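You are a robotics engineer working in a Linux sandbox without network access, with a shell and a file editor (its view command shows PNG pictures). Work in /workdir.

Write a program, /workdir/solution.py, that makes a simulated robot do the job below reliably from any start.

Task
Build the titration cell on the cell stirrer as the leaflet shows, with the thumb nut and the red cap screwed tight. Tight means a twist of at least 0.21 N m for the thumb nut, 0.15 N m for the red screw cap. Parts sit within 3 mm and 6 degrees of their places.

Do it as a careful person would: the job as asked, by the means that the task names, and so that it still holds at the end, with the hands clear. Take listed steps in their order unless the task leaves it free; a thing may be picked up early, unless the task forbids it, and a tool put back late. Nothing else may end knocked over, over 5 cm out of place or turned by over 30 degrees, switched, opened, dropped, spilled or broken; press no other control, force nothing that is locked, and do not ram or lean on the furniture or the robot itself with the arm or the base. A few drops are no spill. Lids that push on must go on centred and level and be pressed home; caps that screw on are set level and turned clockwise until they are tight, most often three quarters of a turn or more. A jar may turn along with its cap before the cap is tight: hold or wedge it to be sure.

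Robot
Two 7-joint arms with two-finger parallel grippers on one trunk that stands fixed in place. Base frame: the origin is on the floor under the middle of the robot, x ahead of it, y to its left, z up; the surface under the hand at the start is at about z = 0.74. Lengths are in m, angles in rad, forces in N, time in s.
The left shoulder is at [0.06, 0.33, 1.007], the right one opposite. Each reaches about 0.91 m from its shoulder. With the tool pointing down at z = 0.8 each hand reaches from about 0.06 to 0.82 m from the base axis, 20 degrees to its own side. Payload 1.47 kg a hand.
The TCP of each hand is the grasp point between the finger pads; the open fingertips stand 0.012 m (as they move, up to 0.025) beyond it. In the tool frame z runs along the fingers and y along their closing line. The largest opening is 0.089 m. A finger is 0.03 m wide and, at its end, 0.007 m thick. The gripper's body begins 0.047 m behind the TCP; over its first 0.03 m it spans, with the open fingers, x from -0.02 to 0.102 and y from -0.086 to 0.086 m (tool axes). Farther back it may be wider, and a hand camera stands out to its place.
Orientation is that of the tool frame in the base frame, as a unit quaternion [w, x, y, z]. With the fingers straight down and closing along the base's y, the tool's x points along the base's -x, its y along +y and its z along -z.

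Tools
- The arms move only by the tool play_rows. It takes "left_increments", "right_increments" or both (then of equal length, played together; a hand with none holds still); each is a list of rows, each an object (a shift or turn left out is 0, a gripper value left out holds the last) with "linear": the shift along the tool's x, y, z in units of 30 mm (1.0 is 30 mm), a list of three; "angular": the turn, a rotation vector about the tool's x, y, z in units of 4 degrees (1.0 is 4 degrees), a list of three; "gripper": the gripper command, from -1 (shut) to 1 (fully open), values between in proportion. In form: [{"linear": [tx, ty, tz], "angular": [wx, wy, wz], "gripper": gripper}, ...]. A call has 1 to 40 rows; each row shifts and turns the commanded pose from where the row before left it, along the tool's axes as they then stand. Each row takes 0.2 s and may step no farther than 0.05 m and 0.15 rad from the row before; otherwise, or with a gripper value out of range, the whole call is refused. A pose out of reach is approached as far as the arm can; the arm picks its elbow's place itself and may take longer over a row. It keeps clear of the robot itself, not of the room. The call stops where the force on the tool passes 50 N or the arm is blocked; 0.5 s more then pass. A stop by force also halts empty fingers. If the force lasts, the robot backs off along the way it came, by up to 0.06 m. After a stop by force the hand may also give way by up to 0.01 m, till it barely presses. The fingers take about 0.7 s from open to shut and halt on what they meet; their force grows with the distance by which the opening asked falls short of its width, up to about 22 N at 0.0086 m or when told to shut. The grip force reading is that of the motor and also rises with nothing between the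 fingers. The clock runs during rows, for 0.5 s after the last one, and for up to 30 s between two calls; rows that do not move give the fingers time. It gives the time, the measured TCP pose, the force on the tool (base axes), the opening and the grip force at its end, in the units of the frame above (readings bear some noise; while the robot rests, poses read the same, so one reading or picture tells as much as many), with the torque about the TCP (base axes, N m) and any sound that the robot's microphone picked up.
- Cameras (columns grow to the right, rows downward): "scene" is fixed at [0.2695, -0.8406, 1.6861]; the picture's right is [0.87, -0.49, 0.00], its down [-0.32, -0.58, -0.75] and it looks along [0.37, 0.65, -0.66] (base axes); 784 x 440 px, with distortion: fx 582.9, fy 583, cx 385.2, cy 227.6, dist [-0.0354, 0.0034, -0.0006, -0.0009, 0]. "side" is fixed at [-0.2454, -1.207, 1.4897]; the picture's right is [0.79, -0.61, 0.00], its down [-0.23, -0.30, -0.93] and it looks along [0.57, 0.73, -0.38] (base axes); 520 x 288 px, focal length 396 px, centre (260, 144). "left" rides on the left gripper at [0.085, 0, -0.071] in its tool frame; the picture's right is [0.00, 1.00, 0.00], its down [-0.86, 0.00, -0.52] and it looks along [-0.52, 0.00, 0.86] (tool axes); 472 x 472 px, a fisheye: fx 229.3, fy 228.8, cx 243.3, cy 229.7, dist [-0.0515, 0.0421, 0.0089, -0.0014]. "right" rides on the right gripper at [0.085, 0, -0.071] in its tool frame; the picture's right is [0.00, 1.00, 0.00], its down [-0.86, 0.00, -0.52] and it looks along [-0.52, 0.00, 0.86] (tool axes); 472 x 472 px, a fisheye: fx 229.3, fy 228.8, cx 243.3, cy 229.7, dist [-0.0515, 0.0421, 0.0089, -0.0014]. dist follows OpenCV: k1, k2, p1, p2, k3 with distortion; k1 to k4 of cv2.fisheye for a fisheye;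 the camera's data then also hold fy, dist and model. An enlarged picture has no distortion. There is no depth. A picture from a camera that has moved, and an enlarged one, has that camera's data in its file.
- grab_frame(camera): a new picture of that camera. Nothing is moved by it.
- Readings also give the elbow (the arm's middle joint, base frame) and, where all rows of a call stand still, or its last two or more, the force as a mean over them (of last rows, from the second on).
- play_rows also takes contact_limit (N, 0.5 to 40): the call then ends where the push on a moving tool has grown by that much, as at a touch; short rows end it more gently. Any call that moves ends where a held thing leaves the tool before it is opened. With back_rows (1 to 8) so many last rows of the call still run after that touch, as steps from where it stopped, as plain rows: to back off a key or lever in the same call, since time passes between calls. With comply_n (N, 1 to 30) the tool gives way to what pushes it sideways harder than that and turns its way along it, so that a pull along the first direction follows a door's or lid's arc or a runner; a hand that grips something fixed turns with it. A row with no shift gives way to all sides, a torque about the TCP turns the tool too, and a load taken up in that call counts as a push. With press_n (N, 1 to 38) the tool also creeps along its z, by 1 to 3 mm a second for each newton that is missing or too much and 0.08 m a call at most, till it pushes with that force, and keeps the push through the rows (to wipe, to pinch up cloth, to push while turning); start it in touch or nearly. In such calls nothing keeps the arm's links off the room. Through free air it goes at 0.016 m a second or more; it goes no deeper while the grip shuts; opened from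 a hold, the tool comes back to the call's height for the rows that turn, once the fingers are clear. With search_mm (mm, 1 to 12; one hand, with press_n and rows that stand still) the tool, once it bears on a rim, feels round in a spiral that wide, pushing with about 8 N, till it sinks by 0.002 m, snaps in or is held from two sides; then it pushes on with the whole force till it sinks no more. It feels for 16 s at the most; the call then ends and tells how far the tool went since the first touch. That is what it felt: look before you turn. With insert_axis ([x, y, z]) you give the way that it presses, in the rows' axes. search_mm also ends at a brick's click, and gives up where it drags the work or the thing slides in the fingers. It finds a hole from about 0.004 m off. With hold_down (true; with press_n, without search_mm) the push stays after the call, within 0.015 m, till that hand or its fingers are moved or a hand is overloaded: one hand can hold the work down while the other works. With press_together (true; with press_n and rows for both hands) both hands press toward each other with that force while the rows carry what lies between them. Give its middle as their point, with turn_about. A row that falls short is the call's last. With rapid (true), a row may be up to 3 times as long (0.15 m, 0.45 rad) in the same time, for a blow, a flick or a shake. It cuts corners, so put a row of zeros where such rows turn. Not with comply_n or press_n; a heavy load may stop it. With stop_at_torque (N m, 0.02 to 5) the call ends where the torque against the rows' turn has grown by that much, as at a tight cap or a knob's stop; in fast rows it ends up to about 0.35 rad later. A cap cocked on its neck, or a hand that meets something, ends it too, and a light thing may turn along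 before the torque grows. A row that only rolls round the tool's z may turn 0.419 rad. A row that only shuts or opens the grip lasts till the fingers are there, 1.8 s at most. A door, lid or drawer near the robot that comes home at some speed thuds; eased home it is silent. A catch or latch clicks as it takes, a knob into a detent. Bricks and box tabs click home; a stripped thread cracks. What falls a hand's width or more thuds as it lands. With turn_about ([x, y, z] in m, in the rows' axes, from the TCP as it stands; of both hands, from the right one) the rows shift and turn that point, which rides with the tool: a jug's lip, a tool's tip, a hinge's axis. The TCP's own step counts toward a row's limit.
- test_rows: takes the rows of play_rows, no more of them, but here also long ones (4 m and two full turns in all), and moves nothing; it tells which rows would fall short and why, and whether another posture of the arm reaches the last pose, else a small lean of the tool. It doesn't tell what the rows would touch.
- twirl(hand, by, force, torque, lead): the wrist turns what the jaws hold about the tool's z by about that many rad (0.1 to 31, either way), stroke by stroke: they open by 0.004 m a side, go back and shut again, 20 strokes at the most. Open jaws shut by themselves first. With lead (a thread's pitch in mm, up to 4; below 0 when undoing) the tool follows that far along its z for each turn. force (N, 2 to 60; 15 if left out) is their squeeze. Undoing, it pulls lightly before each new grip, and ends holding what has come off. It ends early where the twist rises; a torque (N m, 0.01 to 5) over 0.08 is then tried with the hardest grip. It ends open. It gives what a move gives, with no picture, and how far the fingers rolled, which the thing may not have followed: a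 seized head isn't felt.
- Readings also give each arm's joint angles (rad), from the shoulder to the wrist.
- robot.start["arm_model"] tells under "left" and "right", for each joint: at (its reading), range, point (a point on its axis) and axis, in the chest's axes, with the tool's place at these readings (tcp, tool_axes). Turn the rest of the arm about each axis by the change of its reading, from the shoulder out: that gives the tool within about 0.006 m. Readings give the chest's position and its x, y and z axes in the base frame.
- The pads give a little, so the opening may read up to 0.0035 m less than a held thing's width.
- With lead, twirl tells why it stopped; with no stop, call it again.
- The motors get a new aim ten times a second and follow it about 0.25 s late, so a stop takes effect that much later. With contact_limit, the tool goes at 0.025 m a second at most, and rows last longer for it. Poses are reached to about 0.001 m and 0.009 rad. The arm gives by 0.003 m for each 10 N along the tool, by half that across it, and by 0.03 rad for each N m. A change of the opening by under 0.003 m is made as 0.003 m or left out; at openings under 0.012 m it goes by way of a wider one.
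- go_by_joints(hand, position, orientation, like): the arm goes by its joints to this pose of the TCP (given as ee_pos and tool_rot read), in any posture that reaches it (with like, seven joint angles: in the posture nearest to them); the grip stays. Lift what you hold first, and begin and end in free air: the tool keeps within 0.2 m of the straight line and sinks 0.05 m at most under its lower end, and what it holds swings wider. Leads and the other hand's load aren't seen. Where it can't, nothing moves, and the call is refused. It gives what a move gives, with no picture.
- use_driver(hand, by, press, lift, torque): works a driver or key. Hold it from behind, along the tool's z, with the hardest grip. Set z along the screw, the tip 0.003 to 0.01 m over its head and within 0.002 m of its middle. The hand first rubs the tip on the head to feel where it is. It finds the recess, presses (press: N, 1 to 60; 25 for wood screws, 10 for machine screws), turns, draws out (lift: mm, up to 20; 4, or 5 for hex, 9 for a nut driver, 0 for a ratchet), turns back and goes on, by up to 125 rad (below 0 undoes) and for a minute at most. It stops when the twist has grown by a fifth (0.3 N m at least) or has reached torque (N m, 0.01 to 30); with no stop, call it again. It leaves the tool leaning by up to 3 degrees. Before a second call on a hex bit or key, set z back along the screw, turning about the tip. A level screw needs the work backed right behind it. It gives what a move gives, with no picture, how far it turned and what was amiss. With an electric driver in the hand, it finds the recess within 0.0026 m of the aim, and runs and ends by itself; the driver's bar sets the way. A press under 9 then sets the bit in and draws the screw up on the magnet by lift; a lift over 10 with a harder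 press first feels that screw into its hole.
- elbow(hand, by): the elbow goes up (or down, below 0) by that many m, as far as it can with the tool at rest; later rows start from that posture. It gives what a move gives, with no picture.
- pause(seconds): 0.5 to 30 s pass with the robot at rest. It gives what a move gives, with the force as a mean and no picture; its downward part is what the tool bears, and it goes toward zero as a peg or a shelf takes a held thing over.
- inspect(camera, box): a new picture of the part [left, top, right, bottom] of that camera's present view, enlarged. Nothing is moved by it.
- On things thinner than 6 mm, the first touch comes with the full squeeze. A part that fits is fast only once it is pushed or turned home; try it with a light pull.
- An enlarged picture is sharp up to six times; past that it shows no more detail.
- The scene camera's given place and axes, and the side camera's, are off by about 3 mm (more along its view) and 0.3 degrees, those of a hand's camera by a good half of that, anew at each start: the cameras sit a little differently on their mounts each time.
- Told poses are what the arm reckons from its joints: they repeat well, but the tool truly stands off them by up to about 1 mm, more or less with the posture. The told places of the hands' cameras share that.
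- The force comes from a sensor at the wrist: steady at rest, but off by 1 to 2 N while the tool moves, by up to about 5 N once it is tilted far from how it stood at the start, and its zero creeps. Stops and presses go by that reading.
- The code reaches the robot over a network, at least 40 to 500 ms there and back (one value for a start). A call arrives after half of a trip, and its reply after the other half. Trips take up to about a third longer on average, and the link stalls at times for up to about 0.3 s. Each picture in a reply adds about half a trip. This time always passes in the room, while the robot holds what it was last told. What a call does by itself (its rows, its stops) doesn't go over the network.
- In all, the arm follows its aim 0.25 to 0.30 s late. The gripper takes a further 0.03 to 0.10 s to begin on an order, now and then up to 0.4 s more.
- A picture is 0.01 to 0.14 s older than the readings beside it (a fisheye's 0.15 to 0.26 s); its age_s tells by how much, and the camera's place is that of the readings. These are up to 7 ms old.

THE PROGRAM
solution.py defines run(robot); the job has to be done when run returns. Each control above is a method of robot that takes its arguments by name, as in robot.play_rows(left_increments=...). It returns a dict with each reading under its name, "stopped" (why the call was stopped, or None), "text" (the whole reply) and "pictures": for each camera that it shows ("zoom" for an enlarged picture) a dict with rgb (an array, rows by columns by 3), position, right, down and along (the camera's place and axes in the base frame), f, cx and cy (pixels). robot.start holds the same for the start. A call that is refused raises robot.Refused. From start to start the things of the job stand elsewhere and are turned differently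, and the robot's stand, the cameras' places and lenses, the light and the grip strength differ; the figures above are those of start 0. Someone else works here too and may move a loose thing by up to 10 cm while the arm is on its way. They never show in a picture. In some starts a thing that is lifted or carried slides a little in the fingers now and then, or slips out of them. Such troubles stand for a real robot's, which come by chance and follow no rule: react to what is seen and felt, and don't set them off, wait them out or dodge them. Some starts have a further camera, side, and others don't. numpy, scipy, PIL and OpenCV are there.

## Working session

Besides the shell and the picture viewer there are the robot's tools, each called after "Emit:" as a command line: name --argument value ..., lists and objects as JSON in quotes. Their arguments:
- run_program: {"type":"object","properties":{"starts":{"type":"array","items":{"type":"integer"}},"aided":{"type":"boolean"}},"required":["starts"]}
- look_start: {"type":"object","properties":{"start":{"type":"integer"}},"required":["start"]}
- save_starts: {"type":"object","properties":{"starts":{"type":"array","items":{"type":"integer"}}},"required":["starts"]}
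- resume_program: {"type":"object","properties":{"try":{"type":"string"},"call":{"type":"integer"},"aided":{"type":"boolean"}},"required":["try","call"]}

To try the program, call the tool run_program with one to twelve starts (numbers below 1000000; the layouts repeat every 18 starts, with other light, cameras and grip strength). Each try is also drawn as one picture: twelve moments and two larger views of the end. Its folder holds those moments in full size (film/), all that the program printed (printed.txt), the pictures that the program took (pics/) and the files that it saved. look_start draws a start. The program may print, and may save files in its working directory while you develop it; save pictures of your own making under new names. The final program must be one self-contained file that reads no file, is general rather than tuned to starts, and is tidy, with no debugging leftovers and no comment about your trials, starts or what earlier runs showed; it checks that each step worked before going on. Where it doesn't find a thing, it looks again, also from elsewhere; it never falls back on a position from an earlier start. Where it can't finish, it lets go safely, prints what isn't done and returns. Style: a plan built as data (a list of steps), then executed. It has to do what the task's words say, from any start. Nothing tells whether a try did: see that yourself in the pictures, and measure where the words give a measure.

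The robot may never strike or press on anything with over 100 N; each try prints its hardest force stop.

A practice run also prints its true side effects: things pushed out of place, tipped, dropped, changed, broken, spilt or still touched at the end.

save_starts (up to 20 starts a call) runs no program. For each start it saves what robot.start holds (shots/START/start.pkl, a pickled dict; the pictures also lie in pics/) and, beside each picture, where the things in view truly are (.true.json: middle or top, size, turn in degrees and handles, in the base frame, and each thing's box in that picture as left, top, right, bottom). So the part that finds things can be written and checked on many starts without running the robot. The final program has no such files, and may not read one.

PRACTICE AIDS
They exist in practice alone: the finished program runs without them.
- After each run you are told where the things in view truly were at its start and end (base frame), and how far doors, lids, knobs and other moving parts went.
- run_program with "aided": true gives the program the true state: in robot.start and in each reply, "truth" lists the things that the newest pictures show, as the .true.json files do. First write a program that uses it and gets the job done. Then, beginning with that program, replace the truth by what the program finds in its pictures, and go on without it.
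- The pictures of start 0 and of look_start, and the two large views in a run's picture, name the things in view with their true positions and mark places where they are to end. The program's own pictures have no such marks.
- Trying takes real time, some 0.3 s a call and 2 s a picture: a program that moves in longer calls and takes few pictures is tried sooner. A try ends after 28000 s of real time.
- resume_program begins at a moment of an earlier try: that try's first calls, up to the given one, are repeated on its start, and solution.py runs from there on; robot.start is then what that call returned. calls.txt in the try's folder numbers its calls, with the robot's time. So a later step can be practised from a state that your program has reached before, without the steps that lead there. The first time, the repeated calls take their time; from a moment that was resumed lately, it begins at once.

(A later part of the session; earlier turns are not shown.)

```bash
cd /workdir; cat src/e_room.py
```

```text
# ---------------------------------------------------------------- the room: where things are, and ways round them

LEANS = np.radians(np.arange(0, 41, 5))
HEADINGS = np.radians(np.arange(0, 360, 10))
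OFFSETS = np.array([-9.0, -4.5, 0.0, 4.5, 9.0])     # of a part's axis from the middle of the pads, mm
TALLEST = TABLE + 0.11                              # no loose part reaches higher
TO_TAKE, TO_LEAVE = 10 * MM, 5 * MM                 # how much wider than a part the fingers open
AWKWARD = 9.0                                       # the cost of a transfer from which a layover may be better
BETWEEN_THE_ARMS = (0.5, 0.0, TABLE)
NEIGHBOUR = Kind((Solid(5, 0, 30, at=(0, -300), half=(400, 290)), Solid(5, 0, 270, at=(250, -350), half=(150, 290))))
RESTING_HAND = Kind((Solid(100, 0, 900),))


def grasps_of(grip):
    """Tool poses in a part's frame, by lean, offset and heading, and how poor a hold each gives."""
    sine = np.sin(LEANS)[:, None]
    crossing = grip.floor + (OFFSETS + 16) * sine       # the height at which the pads' end crosses the part's axis
    overlap = np.minimum(grip.top - crossing, (15 - OFFSETS) / (sine + 1e-6))
    anchors = pose_of(np.r_[grip.at, 0] * MM) @ lift(crossing * MM)
    tools = pose_of(-np.outer(OFFSETS * MM, [1, 0, 0]) - fingertip(grip.width * MM) * UP)
    poses = anchors[:, :, None] @ attitude(HEADINGS[None, None], LEANS[:, None, None]) @ tools[None, :, None]
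    cost = 1.7 * LEANS[:, None] + np.abs(OFFSETS + 12 * sine) / 15 + 0.3 * (6 - overlap).clip(0)
    # a part held off its middle would tip between the fingers unless they close along that line
    tipping = 0.04 * np.abs(np.c_[np.cos(HEADINGS), np.sin(HEADINGS)] @ grip.at)
    return poses, np.where(overlap < 3, np.inf, cost)[..., None] + tipping


def lying_grasps(name, pose):
    """Tool poses in a part's frame that suit it when it lies so, by lean, offset and roll; and their cost."""
    grip, lying = KINDS[name].grip, KINDS[stance_at(name, pose)]
    headings, leans = np.radians(list(itertools.product((0, 180), (*range(-35, 36, 10), 55, 60, 65)))).T
    heights = lying.grip.floor + 16 * np.abs(np.sin(leans))     # at which the pads' lowest corner clears the table
    ends = pose_of(MM * np.stack(np.broadcast_arrays(np.arange(-15, 16, 3), 0, heights[:, None]), -1))
    tip = fingertip(grip.width * MM)
    poses = inverse(lying.frame) @ ends @ attitude(headings, leans)[:, None] @ lift(-tip)
    band = carry(inverse(poses), np.outer(np.linspace(grip.floor, grip.top, 20), MM * UP))
    covered = ((np.abs(band[..., 0]) < 15 * MM) & (band[..., 2] < tip)).mean(2, keepdims=True)
    return spin(HEADINGS) @ poses[:, :, None], np.where(covered < 0.35, np.inf, 3 - 2 * covered)


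def headroom(name, pose):
    """How far over its grasp the hand waits for a last look at a part."""
    kind = KINDS[name]
    return max(carry(pose, kind.points)[:, 2].max(), TALLEST) - (pose @ lift(kind.grip.floor * MM))[2, 3]


class Room:
    """What is known of the things on the table, and the planning that goes by it."""

    def __init__(self, arms):
        self.arms = arms
        self.where = {}     # poses of the things that are not in a hand
        self.on = {}        # what a thing stands in or on, if not the table

    def frame(self, name):
        """A thing's pose; the base frame for None, which stands for the table."""
        return self.where[name] if name else np.eye(4)

    def pose_at(self, place):
        support, seat = place
        return self.frame(support) @ seat

    def stance(self, name):
        """The name under which a part is noted as it rests; None if it is lost or in a hand."""
        return next((stance for stance in stances(name) if stance in self.where), None)

    def resting_pose(self, name):
        return self.where[self.stance(name)] @ KINDS[self.stance(name)].frame

    def put(self, name, place):
        stance = stance_at(name, self.pose_at(place))
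        self.where[stance] = self.pose_at(place) @ inverse(KINDS[stance].frame)
        if place[0]:
            self.on[name] = place[0]

    def remove(self, name):
        """Forgets where a thing is; gives what it stood on."""
        self.where.pop(self.stance(name), None)
        return self.on.pop(name, None)

    def move(self, name, pose):
        """Notes a thing's new pose, and those of the things that stand on it."""
        for other in [other for other, base in self.on.items() if base == name]:
            self.move(other, pose @ inverse(self.where[name]) @ self.where[other])
        self.where[name] = pose

    def stack_under(self, name):
        """A thing and what it stands on, down to the one that stands on the table."""
        return [name] + (self.stack_under(self.on[name]) if name in self.on else [])

    def found(self, name, pose):
        """Notes a thing's new pose, and shifts along all that stands with it."""
        lowest = self.stack_under(name)[-1]
        self.move(lowest, pose @ inverse(self.where[name]) @ self.where[lowest])

    def outlines(self, without):
        return [carry(pose, solid.hull()) for name, pose in self.where.items() if name not in stances(without)
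                for solid in KINDS[name].body]

    def free_spot(self, near):
        """A pose on the table, well away from all things and not far from a point."""
        spots = lattice((0.38, -0.3, TABLE), (0.68, 0.3, TABLE), 0.02)
        room = np.min([norm((spots - pose[:3, 3])[:, :2], axis=1) - KINDS[name].extent
                       for name, pose in self.where.items() if name != "leaflet"], 0)
        return pose_of(spots[np.argmax(room.clip(max=0.1) - 0.15 * norm(spots - near, axis=1))])

    def screens(self, name):
        """Outlines of what may stand between a camera and the upper edges of a thing."""
        level = carry(self.where[name], KINDS[name].rim)[:, 2].min()
        hulls = [carry(pose, solid.hull()) for other, pose in self.where.items() if other not in (name, "leaflet")
                 for solid in KINDS[other].body if np.isinf(solid.wall)]
        return [np.maximum(hull, (-np.inf, -np.inf, level)) for hull in hulls if hull[:, 2].max() > level + 2 * MM]

    def clearance(self, arm, poses, points, without=None, at_work=False):
        """For each tool pose, the smallest gap between points of the tool frame and anything else."""
        points = carry(poses.astype(np.float32), points.astype(np.float32))
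        x, y, z = points.reshape(-1, 3).T
        gaps = np.minimum(np.minimum(FRONT_WALL - x, LEFT_WALL - y), np.minimum((z - TABLE) * UPWARD ** at_work, FAR))
        things = [(KINDS[name], pose) for name, pose in self.where.items() if name not in stances(without)]
        things += [(RESTING_HAND, pose_of((*other.home[:2, 3], TABLE))) for other in self.arms if other is not arm]
        for kind, pose in things + [(NEIGHBOUR, pose_of((0.6, -0.42, TABLE)))]:
            gaps = np.minimum(gaps, kind.gap(pose, points.reshape(-1, 3), at_work))
        return gaps.reshape(points.shape[:-1]).min(-1)

    def moving_points(self, arm):
        points = hand_points(arm.read("width"), 0.009)
        return np.r_[points, carry(arm.load.in_hand, arm.load.kind.points)] if arm.load else points

    def above(self, arm, pose):
        """The lowest pose straight over this one at which the hand and its load are in free air."""
        poses = lift(np.arange(0.01, 0.2, 0.005)) @ pose
        gaps = self.clearance(arm, poses, self.moving_points(arm)).clip(max=0.018)
        return poses[np.argmax(gaps - 0.001 * (arm.kinematics.solve(poses)[1] - 2).clip(0))]

    def over(self, arm, name):
        """The hand's pose brought over a thing, and turned about the vertical no more than the arm needs."""
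        turns = HEADINGS - np.pi
        poses = spin(turns) @ arm.aim
        poses[:, :3, 3] = self.where[name][:3, 3] + KINDS[name].height * UP
        strain = arm.kinematics.solve(lift(0.1) @ poses)[1].clip(max=20)
        return self.above(arm, poses[np.argmin(strain + 3 * np.abs(turns))])

    def route(self, arm, goal, refused):
        """Poses and postures through which the arm gets to a pose by its joints, clear of everything.

        It is the shortest way, unless the robot has refused legs: then it is the long way, and shuns their ends.
        """
        def raised(pose):
            inward = (arm.kinematics.points[0] - pose[:3, 3]) * (1, 1, 0)
            return [pose_of(height * (UP + slant * inward / norm(inward))) @ pose
                    for height in (0.03, 0.06, 0.1, 0.15, 0.2) for slant in (0.0, 0.5)]

        stops = np.array([arm.pose, *raised(arm.pose), arm.hub, *raised(goal), goal])
        angles, strain = arm.kinematics.solve(stops)
        strain[:-1][[any(np.allclose(stop, pose) for pose in refused) for stop in stops[:-1]]] = np.inf
        if np.isinf(strain[-1]):
            raise Trouble(f"the {arm.side} arm does not reach its goal")
        angles[0], points = arm.read("joint angles"), self.moving_points(arm)
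        elbow_limit = max(ELBOW_LIMIT, arm.read("elbow")[1] + 3 * MM)
        at_start, at_goal = self.clearance(arm, stops[[0, -1]], points)
        needed = min(0.014, 0.8 * at_start, 0.8 * max(at_goal, 0))

        @cache
        def is_free(first, second):
            tools, joints, _ = arm.kinematics.forward(np.linspace(angles[first], angles[second], 30))
            tools[:, :3, 3] += np.linspace(*(stops[[first, second], :3, 3] - tools[[0, -1], :3, 3]), 30)
            return joints[:, 3, 1].max() < elbow_limit and self.clearance(arm, tools, points).min() > needed

        usable = np.flatnonzero(np.isfinite(strain))
        choices = [[[]] + [[stop] for stop in usable if low <= stop < high]
                   for low, high in itertools.pairwise((1, 11, 12, 22))]
        routes = [[0, *sum(via, []), 22] for via in itertools.product(*choices)]
        toll = -1.0 if refused else 0.03
        routes.sort(key=lambda route: (norm(np.diff(stops[route, :3, 3], axis=0), axis=1) + toll).sum())
        for route in routes:
            if all(is_free(*leg) for leg in itertools.pairwise(route)):
                return list(zip(stops[route[1:]], angles[route[1:]]))
        raise Trouble(f"the {arm.side} arm has no free way to its goal")

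    def hidden(self, arm, poses, name):
        """For each tool pose, the share of a thing's edges that the fingers, the load or other things hide."""
        targets = carry(self.where[name], KINDS[name].rim)
        eyes = carry(poses, CAMERA[None])
        sights = eyes[:, :, None] + (targets - eyes)[:, :, None] * np.linspace(0.1, 0.96, 36)[:, None]
        sights = sights.reshape(len(poses), -1, 3)
        hidden = np.min([KINDS[other].gap(at, sights.reshape(-1, 3), at_work=True) for other, at in self.where.items()
                         if other != name], 0) < 0
        local = carry(inverse(poses), sights).reshape(-1, 3)
        for low, high in finger_boxes(arm.read("width")):
            hidden |= ((local > low - MM) & (local < high + MM)).all(1)
        if arm.load:
            local = carry(inverse(arm.load.in_hand), local)
            hidden |= (arm.load.kind.gap(np.eye(4), local, at_work=False) < 2 * MM) & (local[:, 2] > 0)
        return hidden.reshape(len(poses), len(targets), -1).any(2).mean(1)

    def vantage(self, arm, pose, name):
        """A pose near this one from which the camera sees a thing past the load and the other things."""
        heading = spin(np.arctan2(pose[1, 0], pose[0, 0]))
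        shifts = carry(heading, lattice((-0.12, -0.09, 0.0), (0.0, 0.09, 0.12), 0.0301))
        poses = pose_of(shifts) @ pose
        toward = carry(inverse(poses) @ self.where[name], KINDS[name].rim).mean(1) - CAMERA
        askew = np.arccos(toward @ MOUNT[:3, 2] / norm(toward, axis=1) * 0.999)
        cost = 4 * self.hidden(arm, poses, name) + 6 * norm(shifts, axis=1) + askew ** 2
        cost += 0.3 * arm.kinematics.solve(poses)[1]
        cost[self.clearance(arm, poses, self.moving_points(arm)) < 0.015] = np.inf
        return poses[cost.argmin()] if np.isfinite(cost.min()) else pose

    def plan_calibration(self, arm):
        """A thing, and tool poses over it from which looks at it tell the most about the camera's error."""
        options = []
        for name in set(self.where) - {"rack", "leaflet", "glass", "black electrode", "drying tube"}:
            point, chosen = carry(self.where[name], KINDS[name].rim).mean(0), []
            level = max(self.where[name][2, 3] + KINDS[name].height, TALLEST) + 0.05
            for back in (0.0, CAMERA[0]):
                poses = pose_of((*point[:2], level)) @ attitude(HEADINGS, 0.0) @ pose_of((-back, 0, 0))
                angles, strain = arm.kinematics.solve(poses)
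                usable = np.flatnonzero((strain < 1.5) & (self.hidden(arm, poses, name) < 0.15)
                                        & (self.clearance(arm, poses, self.moving_points(arm)) > 0.015))
                usable = usable[np.argsort(angles[usable, 6] * (-1 if back else 1))]
                chosen += [poses[index] for index in usable[::max(1, (len(usable) - 1) // 2)]]
            if len(chosen) > 3:
                options.append((-np.linalg.slogdet(camera_equations(np.array(chosen), point)[0])[1], name, chosen))
        return cheapest(options, f"the {arm.side} camera has nothing to be set by")

    def effort(self, arm, name, tools, spare, rise):
        """The cost of working on a part at tool poses (by lean, offset and heading) and of rising from there."""
        plain = tools[:, tools.shape[1] // 2, None]
        strain = arm.kinematics.solve(np.array([plain, lift(rise + 0.03) @ plain]))[1].max(0)
        looks_down = (tools[..., 2, 2] < 0) & (tools[..., 2, :] @ MOUNT[:, 2] < -0.39)
        cost = np.where(looks_down, strain, np.inf)
        points = hand_points(min(FULL_OPENING, KINDS[name].grip.width * MM + spare), 0.0045)
        gaps = self.clearance(arm, tools[np.isfinite(cost)], points, without=name, at_work=True)
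        cost[np.isfinite(cost)] += np.where(gaps > 0.3 * MM, 4 * MM / gaps.clip(0.3 * MM), np.inf)
        return cost

    def transfers(self, name, source, seat, depth):
        """For each arm, the cost of moving a part from one pose to another, and the tool's pose in the part's frame."""
        def tools_at(pose):
            return pose @ (grasps[:, :, :1] if lies(pose) else grasps)

        lying = [pose for pose in (source, seat) if lies(pose)]
        grasps, hold = lying_grasps(name, lying[0]) if lying else grasps_of(KINDS[name].grip)
        for arm in self.arms:
            taking = hold + self.effort(arm, name, tools_at(source), TO_TAKE, headroom(name, source))
            leaving = self.effort(arm, name, tools_at(seat), TO_LEAVE, depth)
            total = taking + (leaving.min(2, keepdims=True) if KINDS[name].round else leaving)
            yield total.min(), arm, grasps[np.unravel_index(total.argmin(), total.shape)]

    def plan_transfer(self, name, seat, depth):
        options = self.transfers(name, self.resting_pose(name), seat, depth)
        return cheapest(options, f"no grasp takes the {name} to its place")

    def rests(self, name, near):
        """Poses on a free spot of the table, not far from a point, in which a part would stay put."""
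        kinds = [KINDS[stance] for stance in stances(name) if KINDS[stance].steady]
        poses = np.concatenate([self.free_spot(near) @ spin(HEADINGS[:1 if kind.round else None:3]) @ kind.frame
                                for kind in kinds])
        return poses[self.clearance(self.arms[0], lift(0.012) @ poses, KINDS[name].points, without=name) > 0.01]

    def plan_layover(self, name, seat, depth):
        """A pose on the table by way of which a part gets to a seat better than directly, if there is one."""
        def cost(*ends):
            return min(cost for cost, *_ in self.transfers(name, *ends))

        source = self.resting_pose(name)
        options = [(cost(source, seat, depth), None)]
        if options[0][0] > AWKWARD:
            options += [(cost(source, rest, 0.0) + cost(rest, seat, depth) + AWKWARD / 2, rest)
                        for near in ((source + seat)[:3, 3] / 2, BETWEEN_THE_ARMS) for rest in self.rests(name, near)]
        return cheapest(options, f"no grasp takes the {name} to its place")[0]

    def plan_seating(self, arm, seat, depth, drag):
        """The held part's pose in the hand, turned as suits a seat; in a drag the fingers should close along it."""
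        load = arm.load
        in_hand = load.in_hand @ spin(HEADINGS[:None if load.kind.round else 1])
        tools = lift(2.5 * MM) @ seat @ inverse(in_hand)
        cost = self.effort(arm, load.name, tools[None, None], TO_LEAVE, depth)[0, 0]
        cost += 6 * norm(np.cross(tools[:, :3, 1], drag), axis=1) ** 2
        return cheapest(zip(cost, in_hand), f"the {load.name} cannot be brought to its place")[0]

    def plan_strokes(self, name, tight):
        """The arm, its tool's pose in a screw part's frame at the start of a stroke, and the stroke's angle."""
        grasps, hold = grasps_of(KINDS[name].grip)
        options = []
        for arm in self.arms:
            worst = cost = hold + self.effort(arm, name, tight @ grasps, TO_TAKE, 0.01)
            for count in range(1, 14):
                worst = np.maximum(worst, np.roll(cost, count, 2))
                best = np.unravel_index(worst.argmin(), worst.shape)
                options.append((worst[best] + 12 / count, arm, grasps[best], count * HEADINGS[1]))
        return cheapest(options, f"no grasp turns the {name}")


def cheapest(options, complaint):
    cost, *choice = min(options, key=lambda option: option[0], default=[np.inf])
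    if np.isinf(cost):
        raise Trouble(complaint)
    return choice
```

```bash
cd /workdir; cat src/f_job.py
```

```text
# ---------------------------------------------------------------- skills

SURVEY_SPOTS = {"left": np.array([(0.70, 0.28), (0.46, 0.28), (0.62, 0.06)]),
                "right": np.array([(0.70, -0.20), (0.46, -0.26), (0.46, 0.0)])}
SURVEY_SHIFTS = ((0.0, 0.0), (0.04, -0.05), (-0.04, 0.03))
SEEN, LIKELY, SURE = 0.33, 0.45, 0.6    # likenesses: of a thing in its place, and of one that a search has found
CLOSE_SCALES = MM * np.array([3.0, 1.5, 0.7])
TRIAL_SPOTS = [spin(2.4 * count)[:3, 0] * np.sqrt(count) * 0.8 * MM for count in range(20)]     # a sunflower spiral


def apart(name, first, second):
    """How far two poses of a thing are apart, at those of its edges where that is the most."""
    return norm(carry(first - second, KINDS[name].rim), axis=1).max()


def depth_in(place):
    """How deep a part stands in the place where it is kept."""
    support, seat = place
    return RACK_TOP - seat[2, 3] if support == "rack" else 0.0


class Job:
    """The skills of which the steps are made."""

    def __init__(self, robot):
        readings = dict(robot.start)
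        self.arms = [Arm(robot, side, readings) for side in ("left", "right")]
        self.room = Room(self.arms)
        self.where = self.room.where

    def go(self, arm, goal):
        """Moves an arm to a pose by its joints; by other stops on the way, if the robot refuses a leg."""
        refused = []
        while not np.allclose(goal, arm.aim):
            try:
                for pose, angles in self.room.route(arm, goal, refused):
                    arm.swing(pose, angles)
            except Refusal:
                refused += [arm.aim, pose]
                if len(refused) > 12:
                    raise

    def rise(self, arm):
        arm.glide(self.room.above(arm, arm.aim), 0.008)

    def park(self, arm):
        if norm(arm.pose[:3, 3] - arm.home[:3, 3]) > 0.02:
            self.go(arm, arm.home)

    def arm_near(self, name):
        return min(self.arms, key=lambda arm: norm((arm.pose - self.where[name])[:3, 3]))

    def make_way_for(self, arm):
        for other in self.arms:
            if other is not arm:
                self.park(other)

    # -------- finding things

    def overlook(self, arm, spot, screens=(), detail=None):
        """A picture from high over a spot of the table, or from near there: a wide one, or one of a detail."""
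        shoulder = arm.kinematics.points[0, :2]
        heading = np.arctan2(*(spot - shoulder)[::-1])
        shifts, turns = lattice((-0.15, -0.12), (0.15, 0.12), 0.0301), np.array([0.0, -0.5, 0.5])
        poses = (pose_of(np.c_[spot + shifts, np.full(len(shifts), 1.16)])[:, None] @ attitude(heading + turns, 0.26)
                 @ pose_of(-CAMERA))
        cost = arm.kinematics.solve(poses)[1] + 12 * norm(shifts, axis=1)[:, None] + 0.4 * np.abs(turns)
        self.go(arm, poses[np.unravel_index(cost.argmin(), cost.shape)])
        arm.rest()
        middle, margin = detail or (np.r_[spot, TABLE], 0.22)
        return arm.look(middle[None], margin, [*arm.screens(), *screens])

    def survey(self, shift, screens=(), detail=None):
        """Pictures of the whole bench, or of a detail on it: a point and a margin round that."""
        views = []
        for arm in self.arms:
            arm.open_to(FULL_OPENING)
            for spot in SURVEY_SPOTS[arm.side] + shift:
                if not detail or norm(detail[0][:2] - spot) < 0.38:
                    views.append(self.overlook(arm, spot, screens, detail))
                    arm.white = views[-1].white
            self.park(arm)
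        return views

    def find_kit(self):
        for shift in SURVEY_SHIFTS:
            views = self.survey(shift)
            for name in set(LOOSE) - set(self.where):
                stance = lift(TABLE) @ (LEAFLET_STANCE if name == "leaflet" else np.eye(4))
                pose, score = search(views, KINDS[name], stance, BENCH)[0]
                if score > LIKELY:
                    self.where[name] = pose
            if set(LOOSE) <= set(self.where):
                break
        else:
            raise Trouble(f"not to be seen: {', '.join(sorted(set(LOOSE) - set(self.where)))}")

        def filled(rack):
            return {name: pose_of(carry(rack, MM * np.array([slot]))[0]) for name, slot in RACKED.items()}

        self.where.update(max(map(filled, self.where["rack"] @ HALF_TURNS), key=lambda parts: sum(
            likeness(views, KINDS[name].edges, pose[None], 4 * MM)[0] for name, pose in parts.items())))
        self.room.on.update(dict.fromkeys(RACKED, "rack"))

    def search_again(self, view, name, reach):
        """The best pose in a picture for a thing that has been moved, with its likeness."""
        old = self.where[name]
        area = np.clip(old[:2, 3] + [[-reach], [reach]], *BENCH)
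        pose, score = search([view], KINDS[name], lift(old[2, 3]), area)[0]
        if KINDS[name].round:
            pose[:3, :3] = old[:3, :3]
        elif name == "rack":
            pose = max(pose @ HALF_TURNS, key=lambda turned: turned[:3, 0] @ old[:3, 0])
        return pose, score

    def review(self, arm, spot):
        """Looks down on a spot and notes what has been moved round it; tells whether all was in its place."""
        view, unmoved = self.overlook(arm, spot), True
        for name, old in list(self.where.items()):
            kind = KINDS[name]
            if name in self.room.on or name == "leaflet" or kind.fallen or norm(old[:2, 3] - spot) > 0.2:
                continue
            if likeness([view], kind.edges, old[None], max(4, kind.grain) * MM)[0] < 0.3:
                pose, score = self.search_again(view, name, 0.12)
                if score > SURE:
                    self.room.found(name, pose)
                    unmoved = False
        return unmoved

    def seek(self, arm, name):
        """Looks for a thing that is no longer where it was: round that place, then all over the bench."""
        stack = self.room.stack_under(name)
        name = next((other for other in stack if not KINDS[other].round), stack[-1])
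        finds = []
        for spot in (self.where[name][:2, 3], *SURVEY_SPOTS[arm.side]):
            finds.append(self.search_again(self.overlook(arm, spot), name, np.inf))
            if finds[-1][1] > SURE:
                break
        pose, score = max(finds, key=lambda find: find[1])
        if score > LIKELY:
            self.room.found(name, pose)

    def retrieve(self, name):
        """Searches the bench for a part that may have fallen, and notes where and how it rests."""
        screens = self.room.outlines(without=name)
        self.make_way_for(self.arms[0])
        for shift in SURVEY_SHIFTS:
            for pose, score in suspects(self.survey(shift, screens), name):
                if name in FALLS:
                    views = self.survey(shift, screens, (pose[:3, 3], KINDS[name].height))
                    pose, score = fit_fallen(views, name, pose)
                if score > SURE:
                    self.room.remove(name)
                    return self.room.put(name, (None, pose))
        raise Trouble(f"the {name} is not to be found")

    def measure(self, arm, name):
        """Takes a close look at a thing where it should be; gives its pose, or None if it is not there."""
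        kind = KINDS[name]
        arm.rest()
        view = arm.look(carry(self.where[name], kind.rim), 0.015, arm.screens() + self.room.screens(name))
        nearby = pose_of(MM * lattice((-9, -9, 0), (9, 9, 0), 3)) @ self.where[name]
        pose = nearby[likeness([view], kind.edges, nearby, 3 * MM).argmax()]
        pose, _ = refine([view], kind.edges, pose, ways_on_table(kind), CLOSE_SCALES)
        seen = likeness([view], kind.edges, pose[None], 2 * MM)[0] > SEEN
        return pose if seen and norm((pose - self.where[name])[:3, 3]) < 12 * MM else None

    def check_hold(self, arm):
        """Looks whether the held part has swivelled in the fingers, and if so notes how it now sits."""
        kind, held = arm.load.kind, arm.pose @ arm.load.in_hand
        lever = held[:3, :3] @ np.r_[kind.grip.at, 0] * MM
        ways = np.array([[*UP, 0, 0, 0], np.r_[np.cross(lever, UP), UP] / kind.extent])
        arm.rest()
        view = arm.look(carry(held, kind.points), 0.012, arm.screens(with_load=False))
        pose, score = refine([view], kind.edges, held, ways, CLOSE_SCALES)
        if score > SEEN / 2 and norm(rotvec_of(pose @ inverse(held))) > 0.02:
            arm.load.in_hand = inverse(arm.pose) @ pose

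    def confirm(self, arm, name, pose):
        """Notes a thing's place as seen from a tool pose; tells whether it was about where it was thought to be."""
        self.go(arm, pose)
        seen = self.measure(arm, name)
        if seen is None:
            self.go(arm, self.room.vantage(arm, lift(0.05) @ pose, name))
            seen = self.measure(arm, name)
        if seen is None:
            self.seek(arm, name)
            return False
        shift = apart(name, seen, self.where[name])
        self.room.found(name, seen)
        return shift < 8 * MM

    def sight(self, arm, name, near):
        """Finds a thing's exact place from a vantage near the pose that `near` gives."""
        for _ in range(3):
            if self.confirm(arm, name, self.room.vantage(arm, near(), name)):
                return
        raise Trouble(f"the {name} does not stay where it is seen")

    def is_seated(self, arm, name, tolerance):
        """Looks, if need be from several heights, whether a part is where it was left."""
        for height in (0.0, 0.05, 0.05):
            self.go(arm, self.room.vantage(arm, lift(height) @ arm.aim, name))
            pose = self.measure(arm, name)
            if pose is not None and apart(name, pose, self.where[name]) < tolerance:
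                return True
        return False

    def look_into(self, arm, name):
        """Looks from above at a part that lies in a vessel; notes its pose and gives its stance."""
        kind, vessel = KINDS[name], self.room.on[name]
        self.make_way_for(arm)
        self.sight(arm, vessel, lambda: self.room.vantage(arm, self.room.over(arm, vessel), name))
        self.go(arm, self.room.vantage(arm, arm.aim, name))
        arm.rest()
        rims = [carry(self.where[vessel], edge.hull()[20:]) for edge in KINDS[vessel].edges]
        screens = [np.concatenate([rim[[k - 1, k]] for rim in rims]) for k in range(20)]
        views = [arm.look(carry(self.where[name], kind.rim), 0.02, screens + arm.screens() + self.room.screens(name))]
        area = self.where[vessel][:2, 3] + [[-0.012], [0.012]]
        flat, score = search(views, kind, lift(self.where[name][2, 3]), area)[0]
        if score < SEEN:
            raise Trouble(f"the {name} is not seen in the {vessel}")
        pose, _ = fit_fallen(views, name, flat)
        if not lies(pose):
            pose, _ = refine(views, kind.edges, flat, ways_on_table(kind), CLOSE_SCALES)
        stance = stance_at(name, pose)
        self.where[name] = pose @ inverse(KINDS[stance].frame)
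        return stance

    # -------- handling things

    def close_on(self, arm, name, grasp):
        """Lowers the open fingers round a part and grips it; gives the part's pose in the tool frame."""
        grip, goal = KINDS[name].grip, self.where[name] @ grasp
        arm.glide(lift(arm.aim[2, 3] - goal[2, 3]) @ goal)
        if arm.sink_to(goal[2, 3], 6.0) > 3 * MM:
            raise Trouble(f"a finger met something beside the {name}")
        arm.open_to(0.0)
        if not -4 < arm.read("width") / MM - grip.width < 1.5:
            raise Trouble(f"the fingers did not close on the {name}")
        in_hand = inverse(arm.pose) @ self.where[name]
        in_hand[1, 3] -= carry(in_hand, MM * np.r_[grip.at, grip.top][None])[0, 1]
        return in_hand

    def grip(self, name, target, depth):
        """Closes a hand on a part, with a grasp that takes it to a place; gives that arm."""
        stance = self.room.stance(name)
        for count in range(5):
            arm, grasp = self.room.plan_transfer(name, self.room.pose_at(target), depth)
            self.make_way_for(arm)
            if count == 0 and not self.review(arm, self.where[stance][:2, 3]):
                continue
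            arm.open_to(KINDS[name].grip.width * MM + TO_TAKE)
            source, frame = self.room.resting_pose(name), KINDS[stance].frame
            hover = self.room.above(arm, lift(headroom(name, source)) @ source @ grasp)
            if stance != name or self.confirm(arm, name, hover):
                self.go(arm, hover)
                in_hand = self.close_on(arm, stance, frame @ grasp) @ frame
                support = self.room.remove(name)
                arm.load = Load(name, in_hand, (support, inverse(self.room.frame(support)) @ arm.pose @ in_hand))
                return arm
        self.retrieve(name)
        raise Trouble(f"the {name} does not stay where it is seen")

    def take(self, name, target, depth):
        """Picks a part up for a place, by way of a free spot if no one grasp suits both; gives the arm."""
        if name not in self.where:
            self.retrieve(name)
        layover = self.room.plan_layover(name, self.room.pose_at(target), depth)
        if layover is not None:
            self.put_down(self.grip(name, (None, layover), 0.0), (None, layover))
            if lies(layover):
                self.retrieve(name)
        arm = self.grip(name, target, depth)
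        self.rise(arm)
        return arm

    def aim_at(self, arm, place, depth, drag=(0.0, 0.0, 0.0)):
        """Sights a place and the held part; gives the tool's pose that brings the part there."""
        def goal():
            return self.room.pose_at(place) @ inverse(arm.load.in_hand)

        def hover():
            arm.load.in_hand = self.room.plan_seating(arm, self.room.pose_at(place), depth, drag)
            return self.room.above(arm, lift(depth) @ goal())

        if place[0]:
            self.sight(arm, place[0], hover)
        else:
            self.go(arm, hover())
        if not arm.load.kind.round:
            self.check_hold(arm)
        return goal()

    def find_entry(self, arm, goal, depth):
        """Tries spots round the goal by light touches until the held part enters; gives the goal there."""
        for spot in TRIAL_SPOTS:
            entry = pose_of(spot) @ lift(depth) @ goal
            arm.glide(lift(arm.aim[2, 3] - entry[2, 3]) @ entry)
            if not arm.glide(lift(-10 * MM) @ entry, 0.0013, contact_limit=2.5):
                return lift(-depth) @ entry
            arm.glide(lift(max(4 * MM, entry[2, 3] + 2 * MM - arm.aim[2, 3])) @ arm.aim)
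        raise Trouble(f"the {arm.load.name} does not enter its place")

    def lower(self, arm, goal, depth):
        """Lowers the held part until it bears, into a hole if `depth` is given; tells whether it is home.

        A part that goes deep finds its entry by touches, as rubbing would tilt it in the fingers. One that has slid
        in the fingers is home while the tool is a little short of its goal, or past it.
        """
        def sink():
            return arm.sink_to(goal[2, 3] - 8 * MM) - 8 * MM

        self.go(arm, self.room.above(arm, lift(depth) @ goal))
        idle, deep = arm.read("wrist_force")[2], depth > 0.02
        if deep:
            goal = self.find_entry(arm, goal, depth)
        short = sink()
        if depth and not deep and short > 1.5 * MM:
            arm.feel()
            short = sink()
        arm.ease(idle)
        return -5 * MM < short < np.clip((depth or np.inf) - 3 * MM, 1.5 * MM, 6 * MM)

    def let_go(self, arm, place):
        """Leaves the held part at a place: opens the fingers a little and draws them straight up."""
        load, arm.load = arm.load, None
        self.room.put(load.name, place)
        arm.open_to(load.kind.grip.width * MM + TO_LEAVE)
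        self.rise(arm)

    def put_down(self, arm, place):
        """Leaves the held part on the table or in the rack."""
        for _ in range(2):
            self.rise(arm)
            if self.lower(arm, self.aim_at(arm, place, depth_in(place)), depth_in(place)) or not place[0]:
                return self.let_go(arm, place)
        raise Trouble(f"the {arm.load.name} does not go back into the {place[0]}")

    # -------- getting over troubles

    def put_back(self, arm):
        """Leaves the held part where it was taken from or, failing that, on a free spot of the table."""
        load = arm.load
        try:
            self.put_down(arm, load.origin)
        except Trouble:
            if not arm.holds:
                raise
            self.put_down(arm, (None, self.room.free_spot(arm.pose[:3, 3])))
            self.room.remove(load.name)

    def trace(self, arm):
        """Looks whether a part that has slipped out of the fingers has fallen straight to its origin or its target."""
        load, last = arm.load, arm.pose @ arm.load.in_hand
        distance, place = min(((norm((self.room.pose_at(place) - last)[:2, 3]), place)
                               for place in (load.origin, load.target) if place), key=lambda pair: pair[0])
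        self.let_go(arm, place)
        if distance > 0.03 or load.name not in self.where or not self.is_seated(arm, load.name, np.inf):
            self.room.remove(load.name)

    def recover(self):
        """Leaves both hands empty and in free air."""
        for arm in self.arms:
            arm.aim = arm.pose
            if arm.holds:
                self.put_back(arm)
            elif arm.load:
                self.trace(arm)
            elif arm.pose[2, 3] < 1.05:
                arm.open_to(arm.read("width") + TO_LEAVE * (arm.read("finger_force") > 3))
                self.rise(arm)
```

```bash
cd /workdir; cat src/g_steps.py
```

```text
# ---------------------------------------------------------------- the steps

class Survey:
    """Finds the things of the kit."""

    def __str__(self):
        return "find the kit"

    def __call__(self, job):
        job.find_kit()


@dataclass(frozen=True)
class Calibrate:
    """Finds how a camera sits on its hand, from looks at one thing while the hand turns and shifts over it."""
    side: str

    def __str__(self):
        return f"set the {self.side} camera"

    def __call__(self, job):
        arm = next(arm for arm in job.arms if arm.side == self.side)
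        job.make_way_for(arm)
        name, poses = job.room.plan_calibration(arm)
        tools, points = [], []
        for pose in poses:
            job.go(arm, pose)
            seen = job.measure(arm, name)
            if seen is None:
                job.seek(arm, name)
                raise Trouble(f"the {name} does not stay where it is seen")
            tools.append(arm.pose)
            points.append(carry(seen, KINDS[name].rim).mean(0))
            job.room.found(name, pose_of(np.mean(points, 0) - points[-1]) @ seen)
        normal, shifts = camera_equations(np.array(tools), np.mean(points, 0))
        scatter = (points - np.mean(points, 0))[:, :2].ravel()
        error = np.linalg.solve(normal, shifts.T @ scatter)
        if np.abs(shifts @ error - scatter).max() > 0.8 * MM:
            raise Trouble(f"the looks at the {name} do not agree")
        arm.mount = nudged(arm.mount, error[None])[0]


@dataclass(frozen=True)
class Fit:
    """Takes a part and sets it into or onto its base."""
    part: str
    base: str
    seat: tuple             # where its foot comes to rest, in the base's frame
    depth: float            # how far it goes in

    def __str__(self):
        return f"fit the {self.part}"

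    @property
    def place(self):
        return self.base, pose_of(MM * np.array(self.seat))

    def fetch(self, job, fall=0.0):
        """Takes the part and sights its base; gives the arm, and its tool's goal."""
        release = self.base, lift(fall) @ self.place[1]
        arm = job.take(self.part, release, self.depth * MM)
        arm.load.target = self.place
        return arm, job.aim_at(arm, release, self.depth * MM)

    def __call__(self, job):
        arm, goal = self.fetch(job)
        if not job.lower(arm, goal, self.depth * MM):
            raise Trouble(f"the {self.part} does not go in")
        job.let_go(arm, self.place)
        if not job.is_seated(arm, self.part, 4 * MM):
            raise Trouble(f"the {self.part} is not seen in its place")


@dataclass(frozen=True)
class Drop(Fit):
    """Takes a part as deep into its base as the fingers go, and lets go of it there."""
    fall: float

    def __call__(self, job):
        if job.room.on.get(self.part) != self.base:
            arm, goal = self.fetch(job, self.fall * MM)
            job.go(arm, job.room.above(arm, lift(self.depth * MM) @ goal))
            arm.sink_to(goal[2, 3], 4.0)
            job.let_go(arm, self.place)
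        job.look_into(job.arm_near(self.base), self.part)


@dataclass(frozen=True)
class Centre:
    """Brings a part to lie flat in the middle of its vessel, with the tip of a rod pressed on it."""
    part: str
    rod: str
    tolerance: float

    def __str__(self):
        return f"centre the {self.part}"

    @staticmethod
    def steady(way, closing):
        """The way, turned if need be toward the fingers' closing line: a drag across it would tilt the rod."""
        closing = closing * np.copysign(1, closing @ way)
        return carry(spin(np.clip(np.arcsin(np.cross(closing, way)[2]), -0.5, 0.5)), closing[None])[0]

    def __call__(self, job):
        vessel, arm = job.room.on[self.part], job.arm_near(self.part)
        slack, way = 2.5 * MM, np.zeros(3)      # how far the rod goes before the part follows, and its last way
        for tolerance in MM * np.linspace(self.tolerance, 1.6 * self.tolerance, 12):
            stance = job.look_into(arm, self.part)
            top = job.where[self.part] @ lift(KINDS[stance].height)
            offset, axis, flat = (top - job.where[vessel])[:3, 3] * (1, 1, 0), top[:3, 0], stance == self.part
            if flat and norm(offset) < tolerance:
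                return job.recover()
            # a part on its edge is tipped over, toward the middle
            shift = -offset if flat else axis * (offset @ axis - np.copysign(14 * MM, offset @ axis)) - offset
            place = vessel, inverse(job.where[vessel]) @ top
            depth = KINDS[vessel].height - place[1][2, 3]
            if not arm.load:
                arm = job.take(self.rod, place, depth)
            goal = job.aim_at(arm, place, depth, shift / norm(shift))
            if flat:
                slack = np.clip(slack - 0.7 * offset @ way, MM, 6 * MM)
                way = self.steady(shift / norm(shift), goal[:3, 1])
                shift = way * (shift @ way + slack)
            if job.lower(arm, goal, 0.0):
                arm.press_along(shift, 5.0)
            elif flat:
                raise Trouble(f"the {self.rod} does not meet the {self.part}")
            job.rise(arm)
        raise Trouble(f"the {self.part} does not come to lie in the middle")


@dataclass(frozen=True)
class Screw:
    """Turns a part that rests on its thread clockwise, stroke by stroke, until it is tight."""
    part: str
    pitch: float
    seat: float             # about the height of its foot in its base's frame, when it is tight
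    torque: float           # what counts as tight

    def __str__(self):
        return f"screw the {self.part} tight"

    def tighten(self, arm, pivot, idle, stroke):
        """Turns on in small steps while the part resists; tells whether it got tight, with some to spare."""
        for count in range(int(min(stroke, 0.8) / 0.05)):
            arm.turn(pivot, 0.05)
            twist = arm.twist(pivot) - idle
            if twist > self.torque + 0.08:
                return True
            if count > 4 and twist < 0.06:
                break
        return False

    def __call__(self, job):
        name, where, opening = self.part, job.where, KINDS[self.part].grip.width * MM + TO_TAKE
        lowest = where[job.room.on[name]][2, 3] + self.seat * MM
        travel = where[name][2, 3] - lowest
        arm, grasp, stroke = job.room.plan_strokes(name, lift(-travel) @ where[name])
        job.make_way_for(arm)
        arm.open_to(opening)
        job.sight(arm, name, lambda: job.room.above(arm, lift(0.03) @ where[name] @ grasp))
        job.go(arm, job.room.above(arm, lift(0.015) @ where[name] @ grasp))
        job.close_on(arm, name, grasp)
        pivot, turned = inverse(grasp)[:3, 3] + 8 * MM * grasp[2, :3], 0.0

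        def regrip(angle):
            """Takes a new hold at the start of the stroke; gives the twist that the empty hand reads there."""
            start = where[name] @ grasp
            arm.open_to(opening)
            arm.turn(pivot, -angle)
            arm.swing(start, arm.kinematics.solve(start)[0])
            idle = arm.twist(pivot)
            arm.open_to(0.0)
            if arm.read("width") / MM < KINDS[name].grip.width - 4:
                raise Trouble(f"the fingers did not close on the {name}")
            return idle

        while turned < 2 * np.pi * (travel / MM / self.pitch + 2):
            before = arm.pose
            snug = arm.turn(pivot, stroke, comply_n=1.5, stop_at_torque=0.12)
            motion = arm.pose @ inverse(before)
            angle = -rotvec_of(motion)[2]
            turned += angle
            if angle > 0.45:
                axis = np.linalg.solve(np.eye(2) - spin(-angle)[:2, :2], (arm.pose - spin(-angle) @ before)[:2, 3])
                job.room.found(name, pose_of((*(axis - where[name][:2, 3]) * angle / 4, 0)) @ where[name])
            where[name] = lift(-min(angle * self.pitch * MM / (2 * np.pi), where[name][2, 3] - lowest)) @ where[name]
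            idle = regrip(angle)
            if snug or angle < stroke - 0.2:
                before = arm.pose
                if self.tighten(arm, pivot, idle, stroke):
                    if where[name][2, 3] - lowest > 4 * MM:
                        raise Trouble(f"the {name} binds before it is down")
                    arm.open_to(opening - TO_TAKE + TO_LEAVE)
                    return job.rise(arm)
                regrip(-rotvec_of(arm.pose @ inverse(before))[2])
        raise Trouble(f"the {name} does not get tight")


class Withdraw:
    """Leaves the hands empty and clear of the work."""

    def __str__(self):
        return "take the hands away"

    def __call__(self, job):
        job.recover()
        for arm in job.arms:
            job.park(arm)


PLAN = [
    Survey(),
    Calibrate("left"),
    Calibrate("right"),
    Fit("glass", "stirrer", (0, 0, 42), 16),
    Drop("disc", "glass", (0, 0, 4), 48, fall=49),
    Centre("disc", "gas tube", 1.5),
    Fit("lid", "stirrer", (0, 0, 135), 38),
    Fit("thumb nut", "lid", (*POST, 43), 3),
    Screw("thumb nut", 1.25, 35.3, 0.21),
    Fit("septum", "lid", (*NECK, 34), 7),
    Fit("red cap", "lid", (*NECK, 38), 11),
    Screw("red cap", 3.0, 31.0, 0.15),
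    Fit("right sleeve", "lid", (*RIGHT_PORT, 7), 12),
    Fit("left sleeve", "lid", (*LEFT_PORT, 7), 12),
    Fit("wide sleeve", "lid", (*WIDE_PORT, 7), 12),
    Fit("black electrode", "left sleeve", (0, 0, -43), 64),
    Fit("gas tube", "right sleeve", (0, 0, -43), 64),
    Fit("generator", "wide sleeve", (0, 0, -43), 64),
    Fit("drying tube", "generator", (0, 0, 78), 12),
    Withdraw(),
]
TRIES = 4
DISPENSABLE = (Calibrate, Centre)       # the steps after one of these can be done without it


def attempt(job, step):
    """Does a step, starting it afresh after each trouble; tells whether it got done."""
    troubles = []
    for _ in range(TRIES):
        try:
            if troubles:
                job.recover()
            step(job)
            return True
        except Trouble as trouble:
            troubles.append(trouble)
    print(f"Could not {step}: {troubles[-1]}.")
    return False


def run(robot):
    job = Job(robot)
    for index, step in enumerate(PLAN):
        if not attempt(job, step):
            attempt(job, Withdraw())
            if not isinstance(step, DISPENSABLE):
                print(f"Not done: {'; '.join(map(str, PLAN[index:]))}.")
                return
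```

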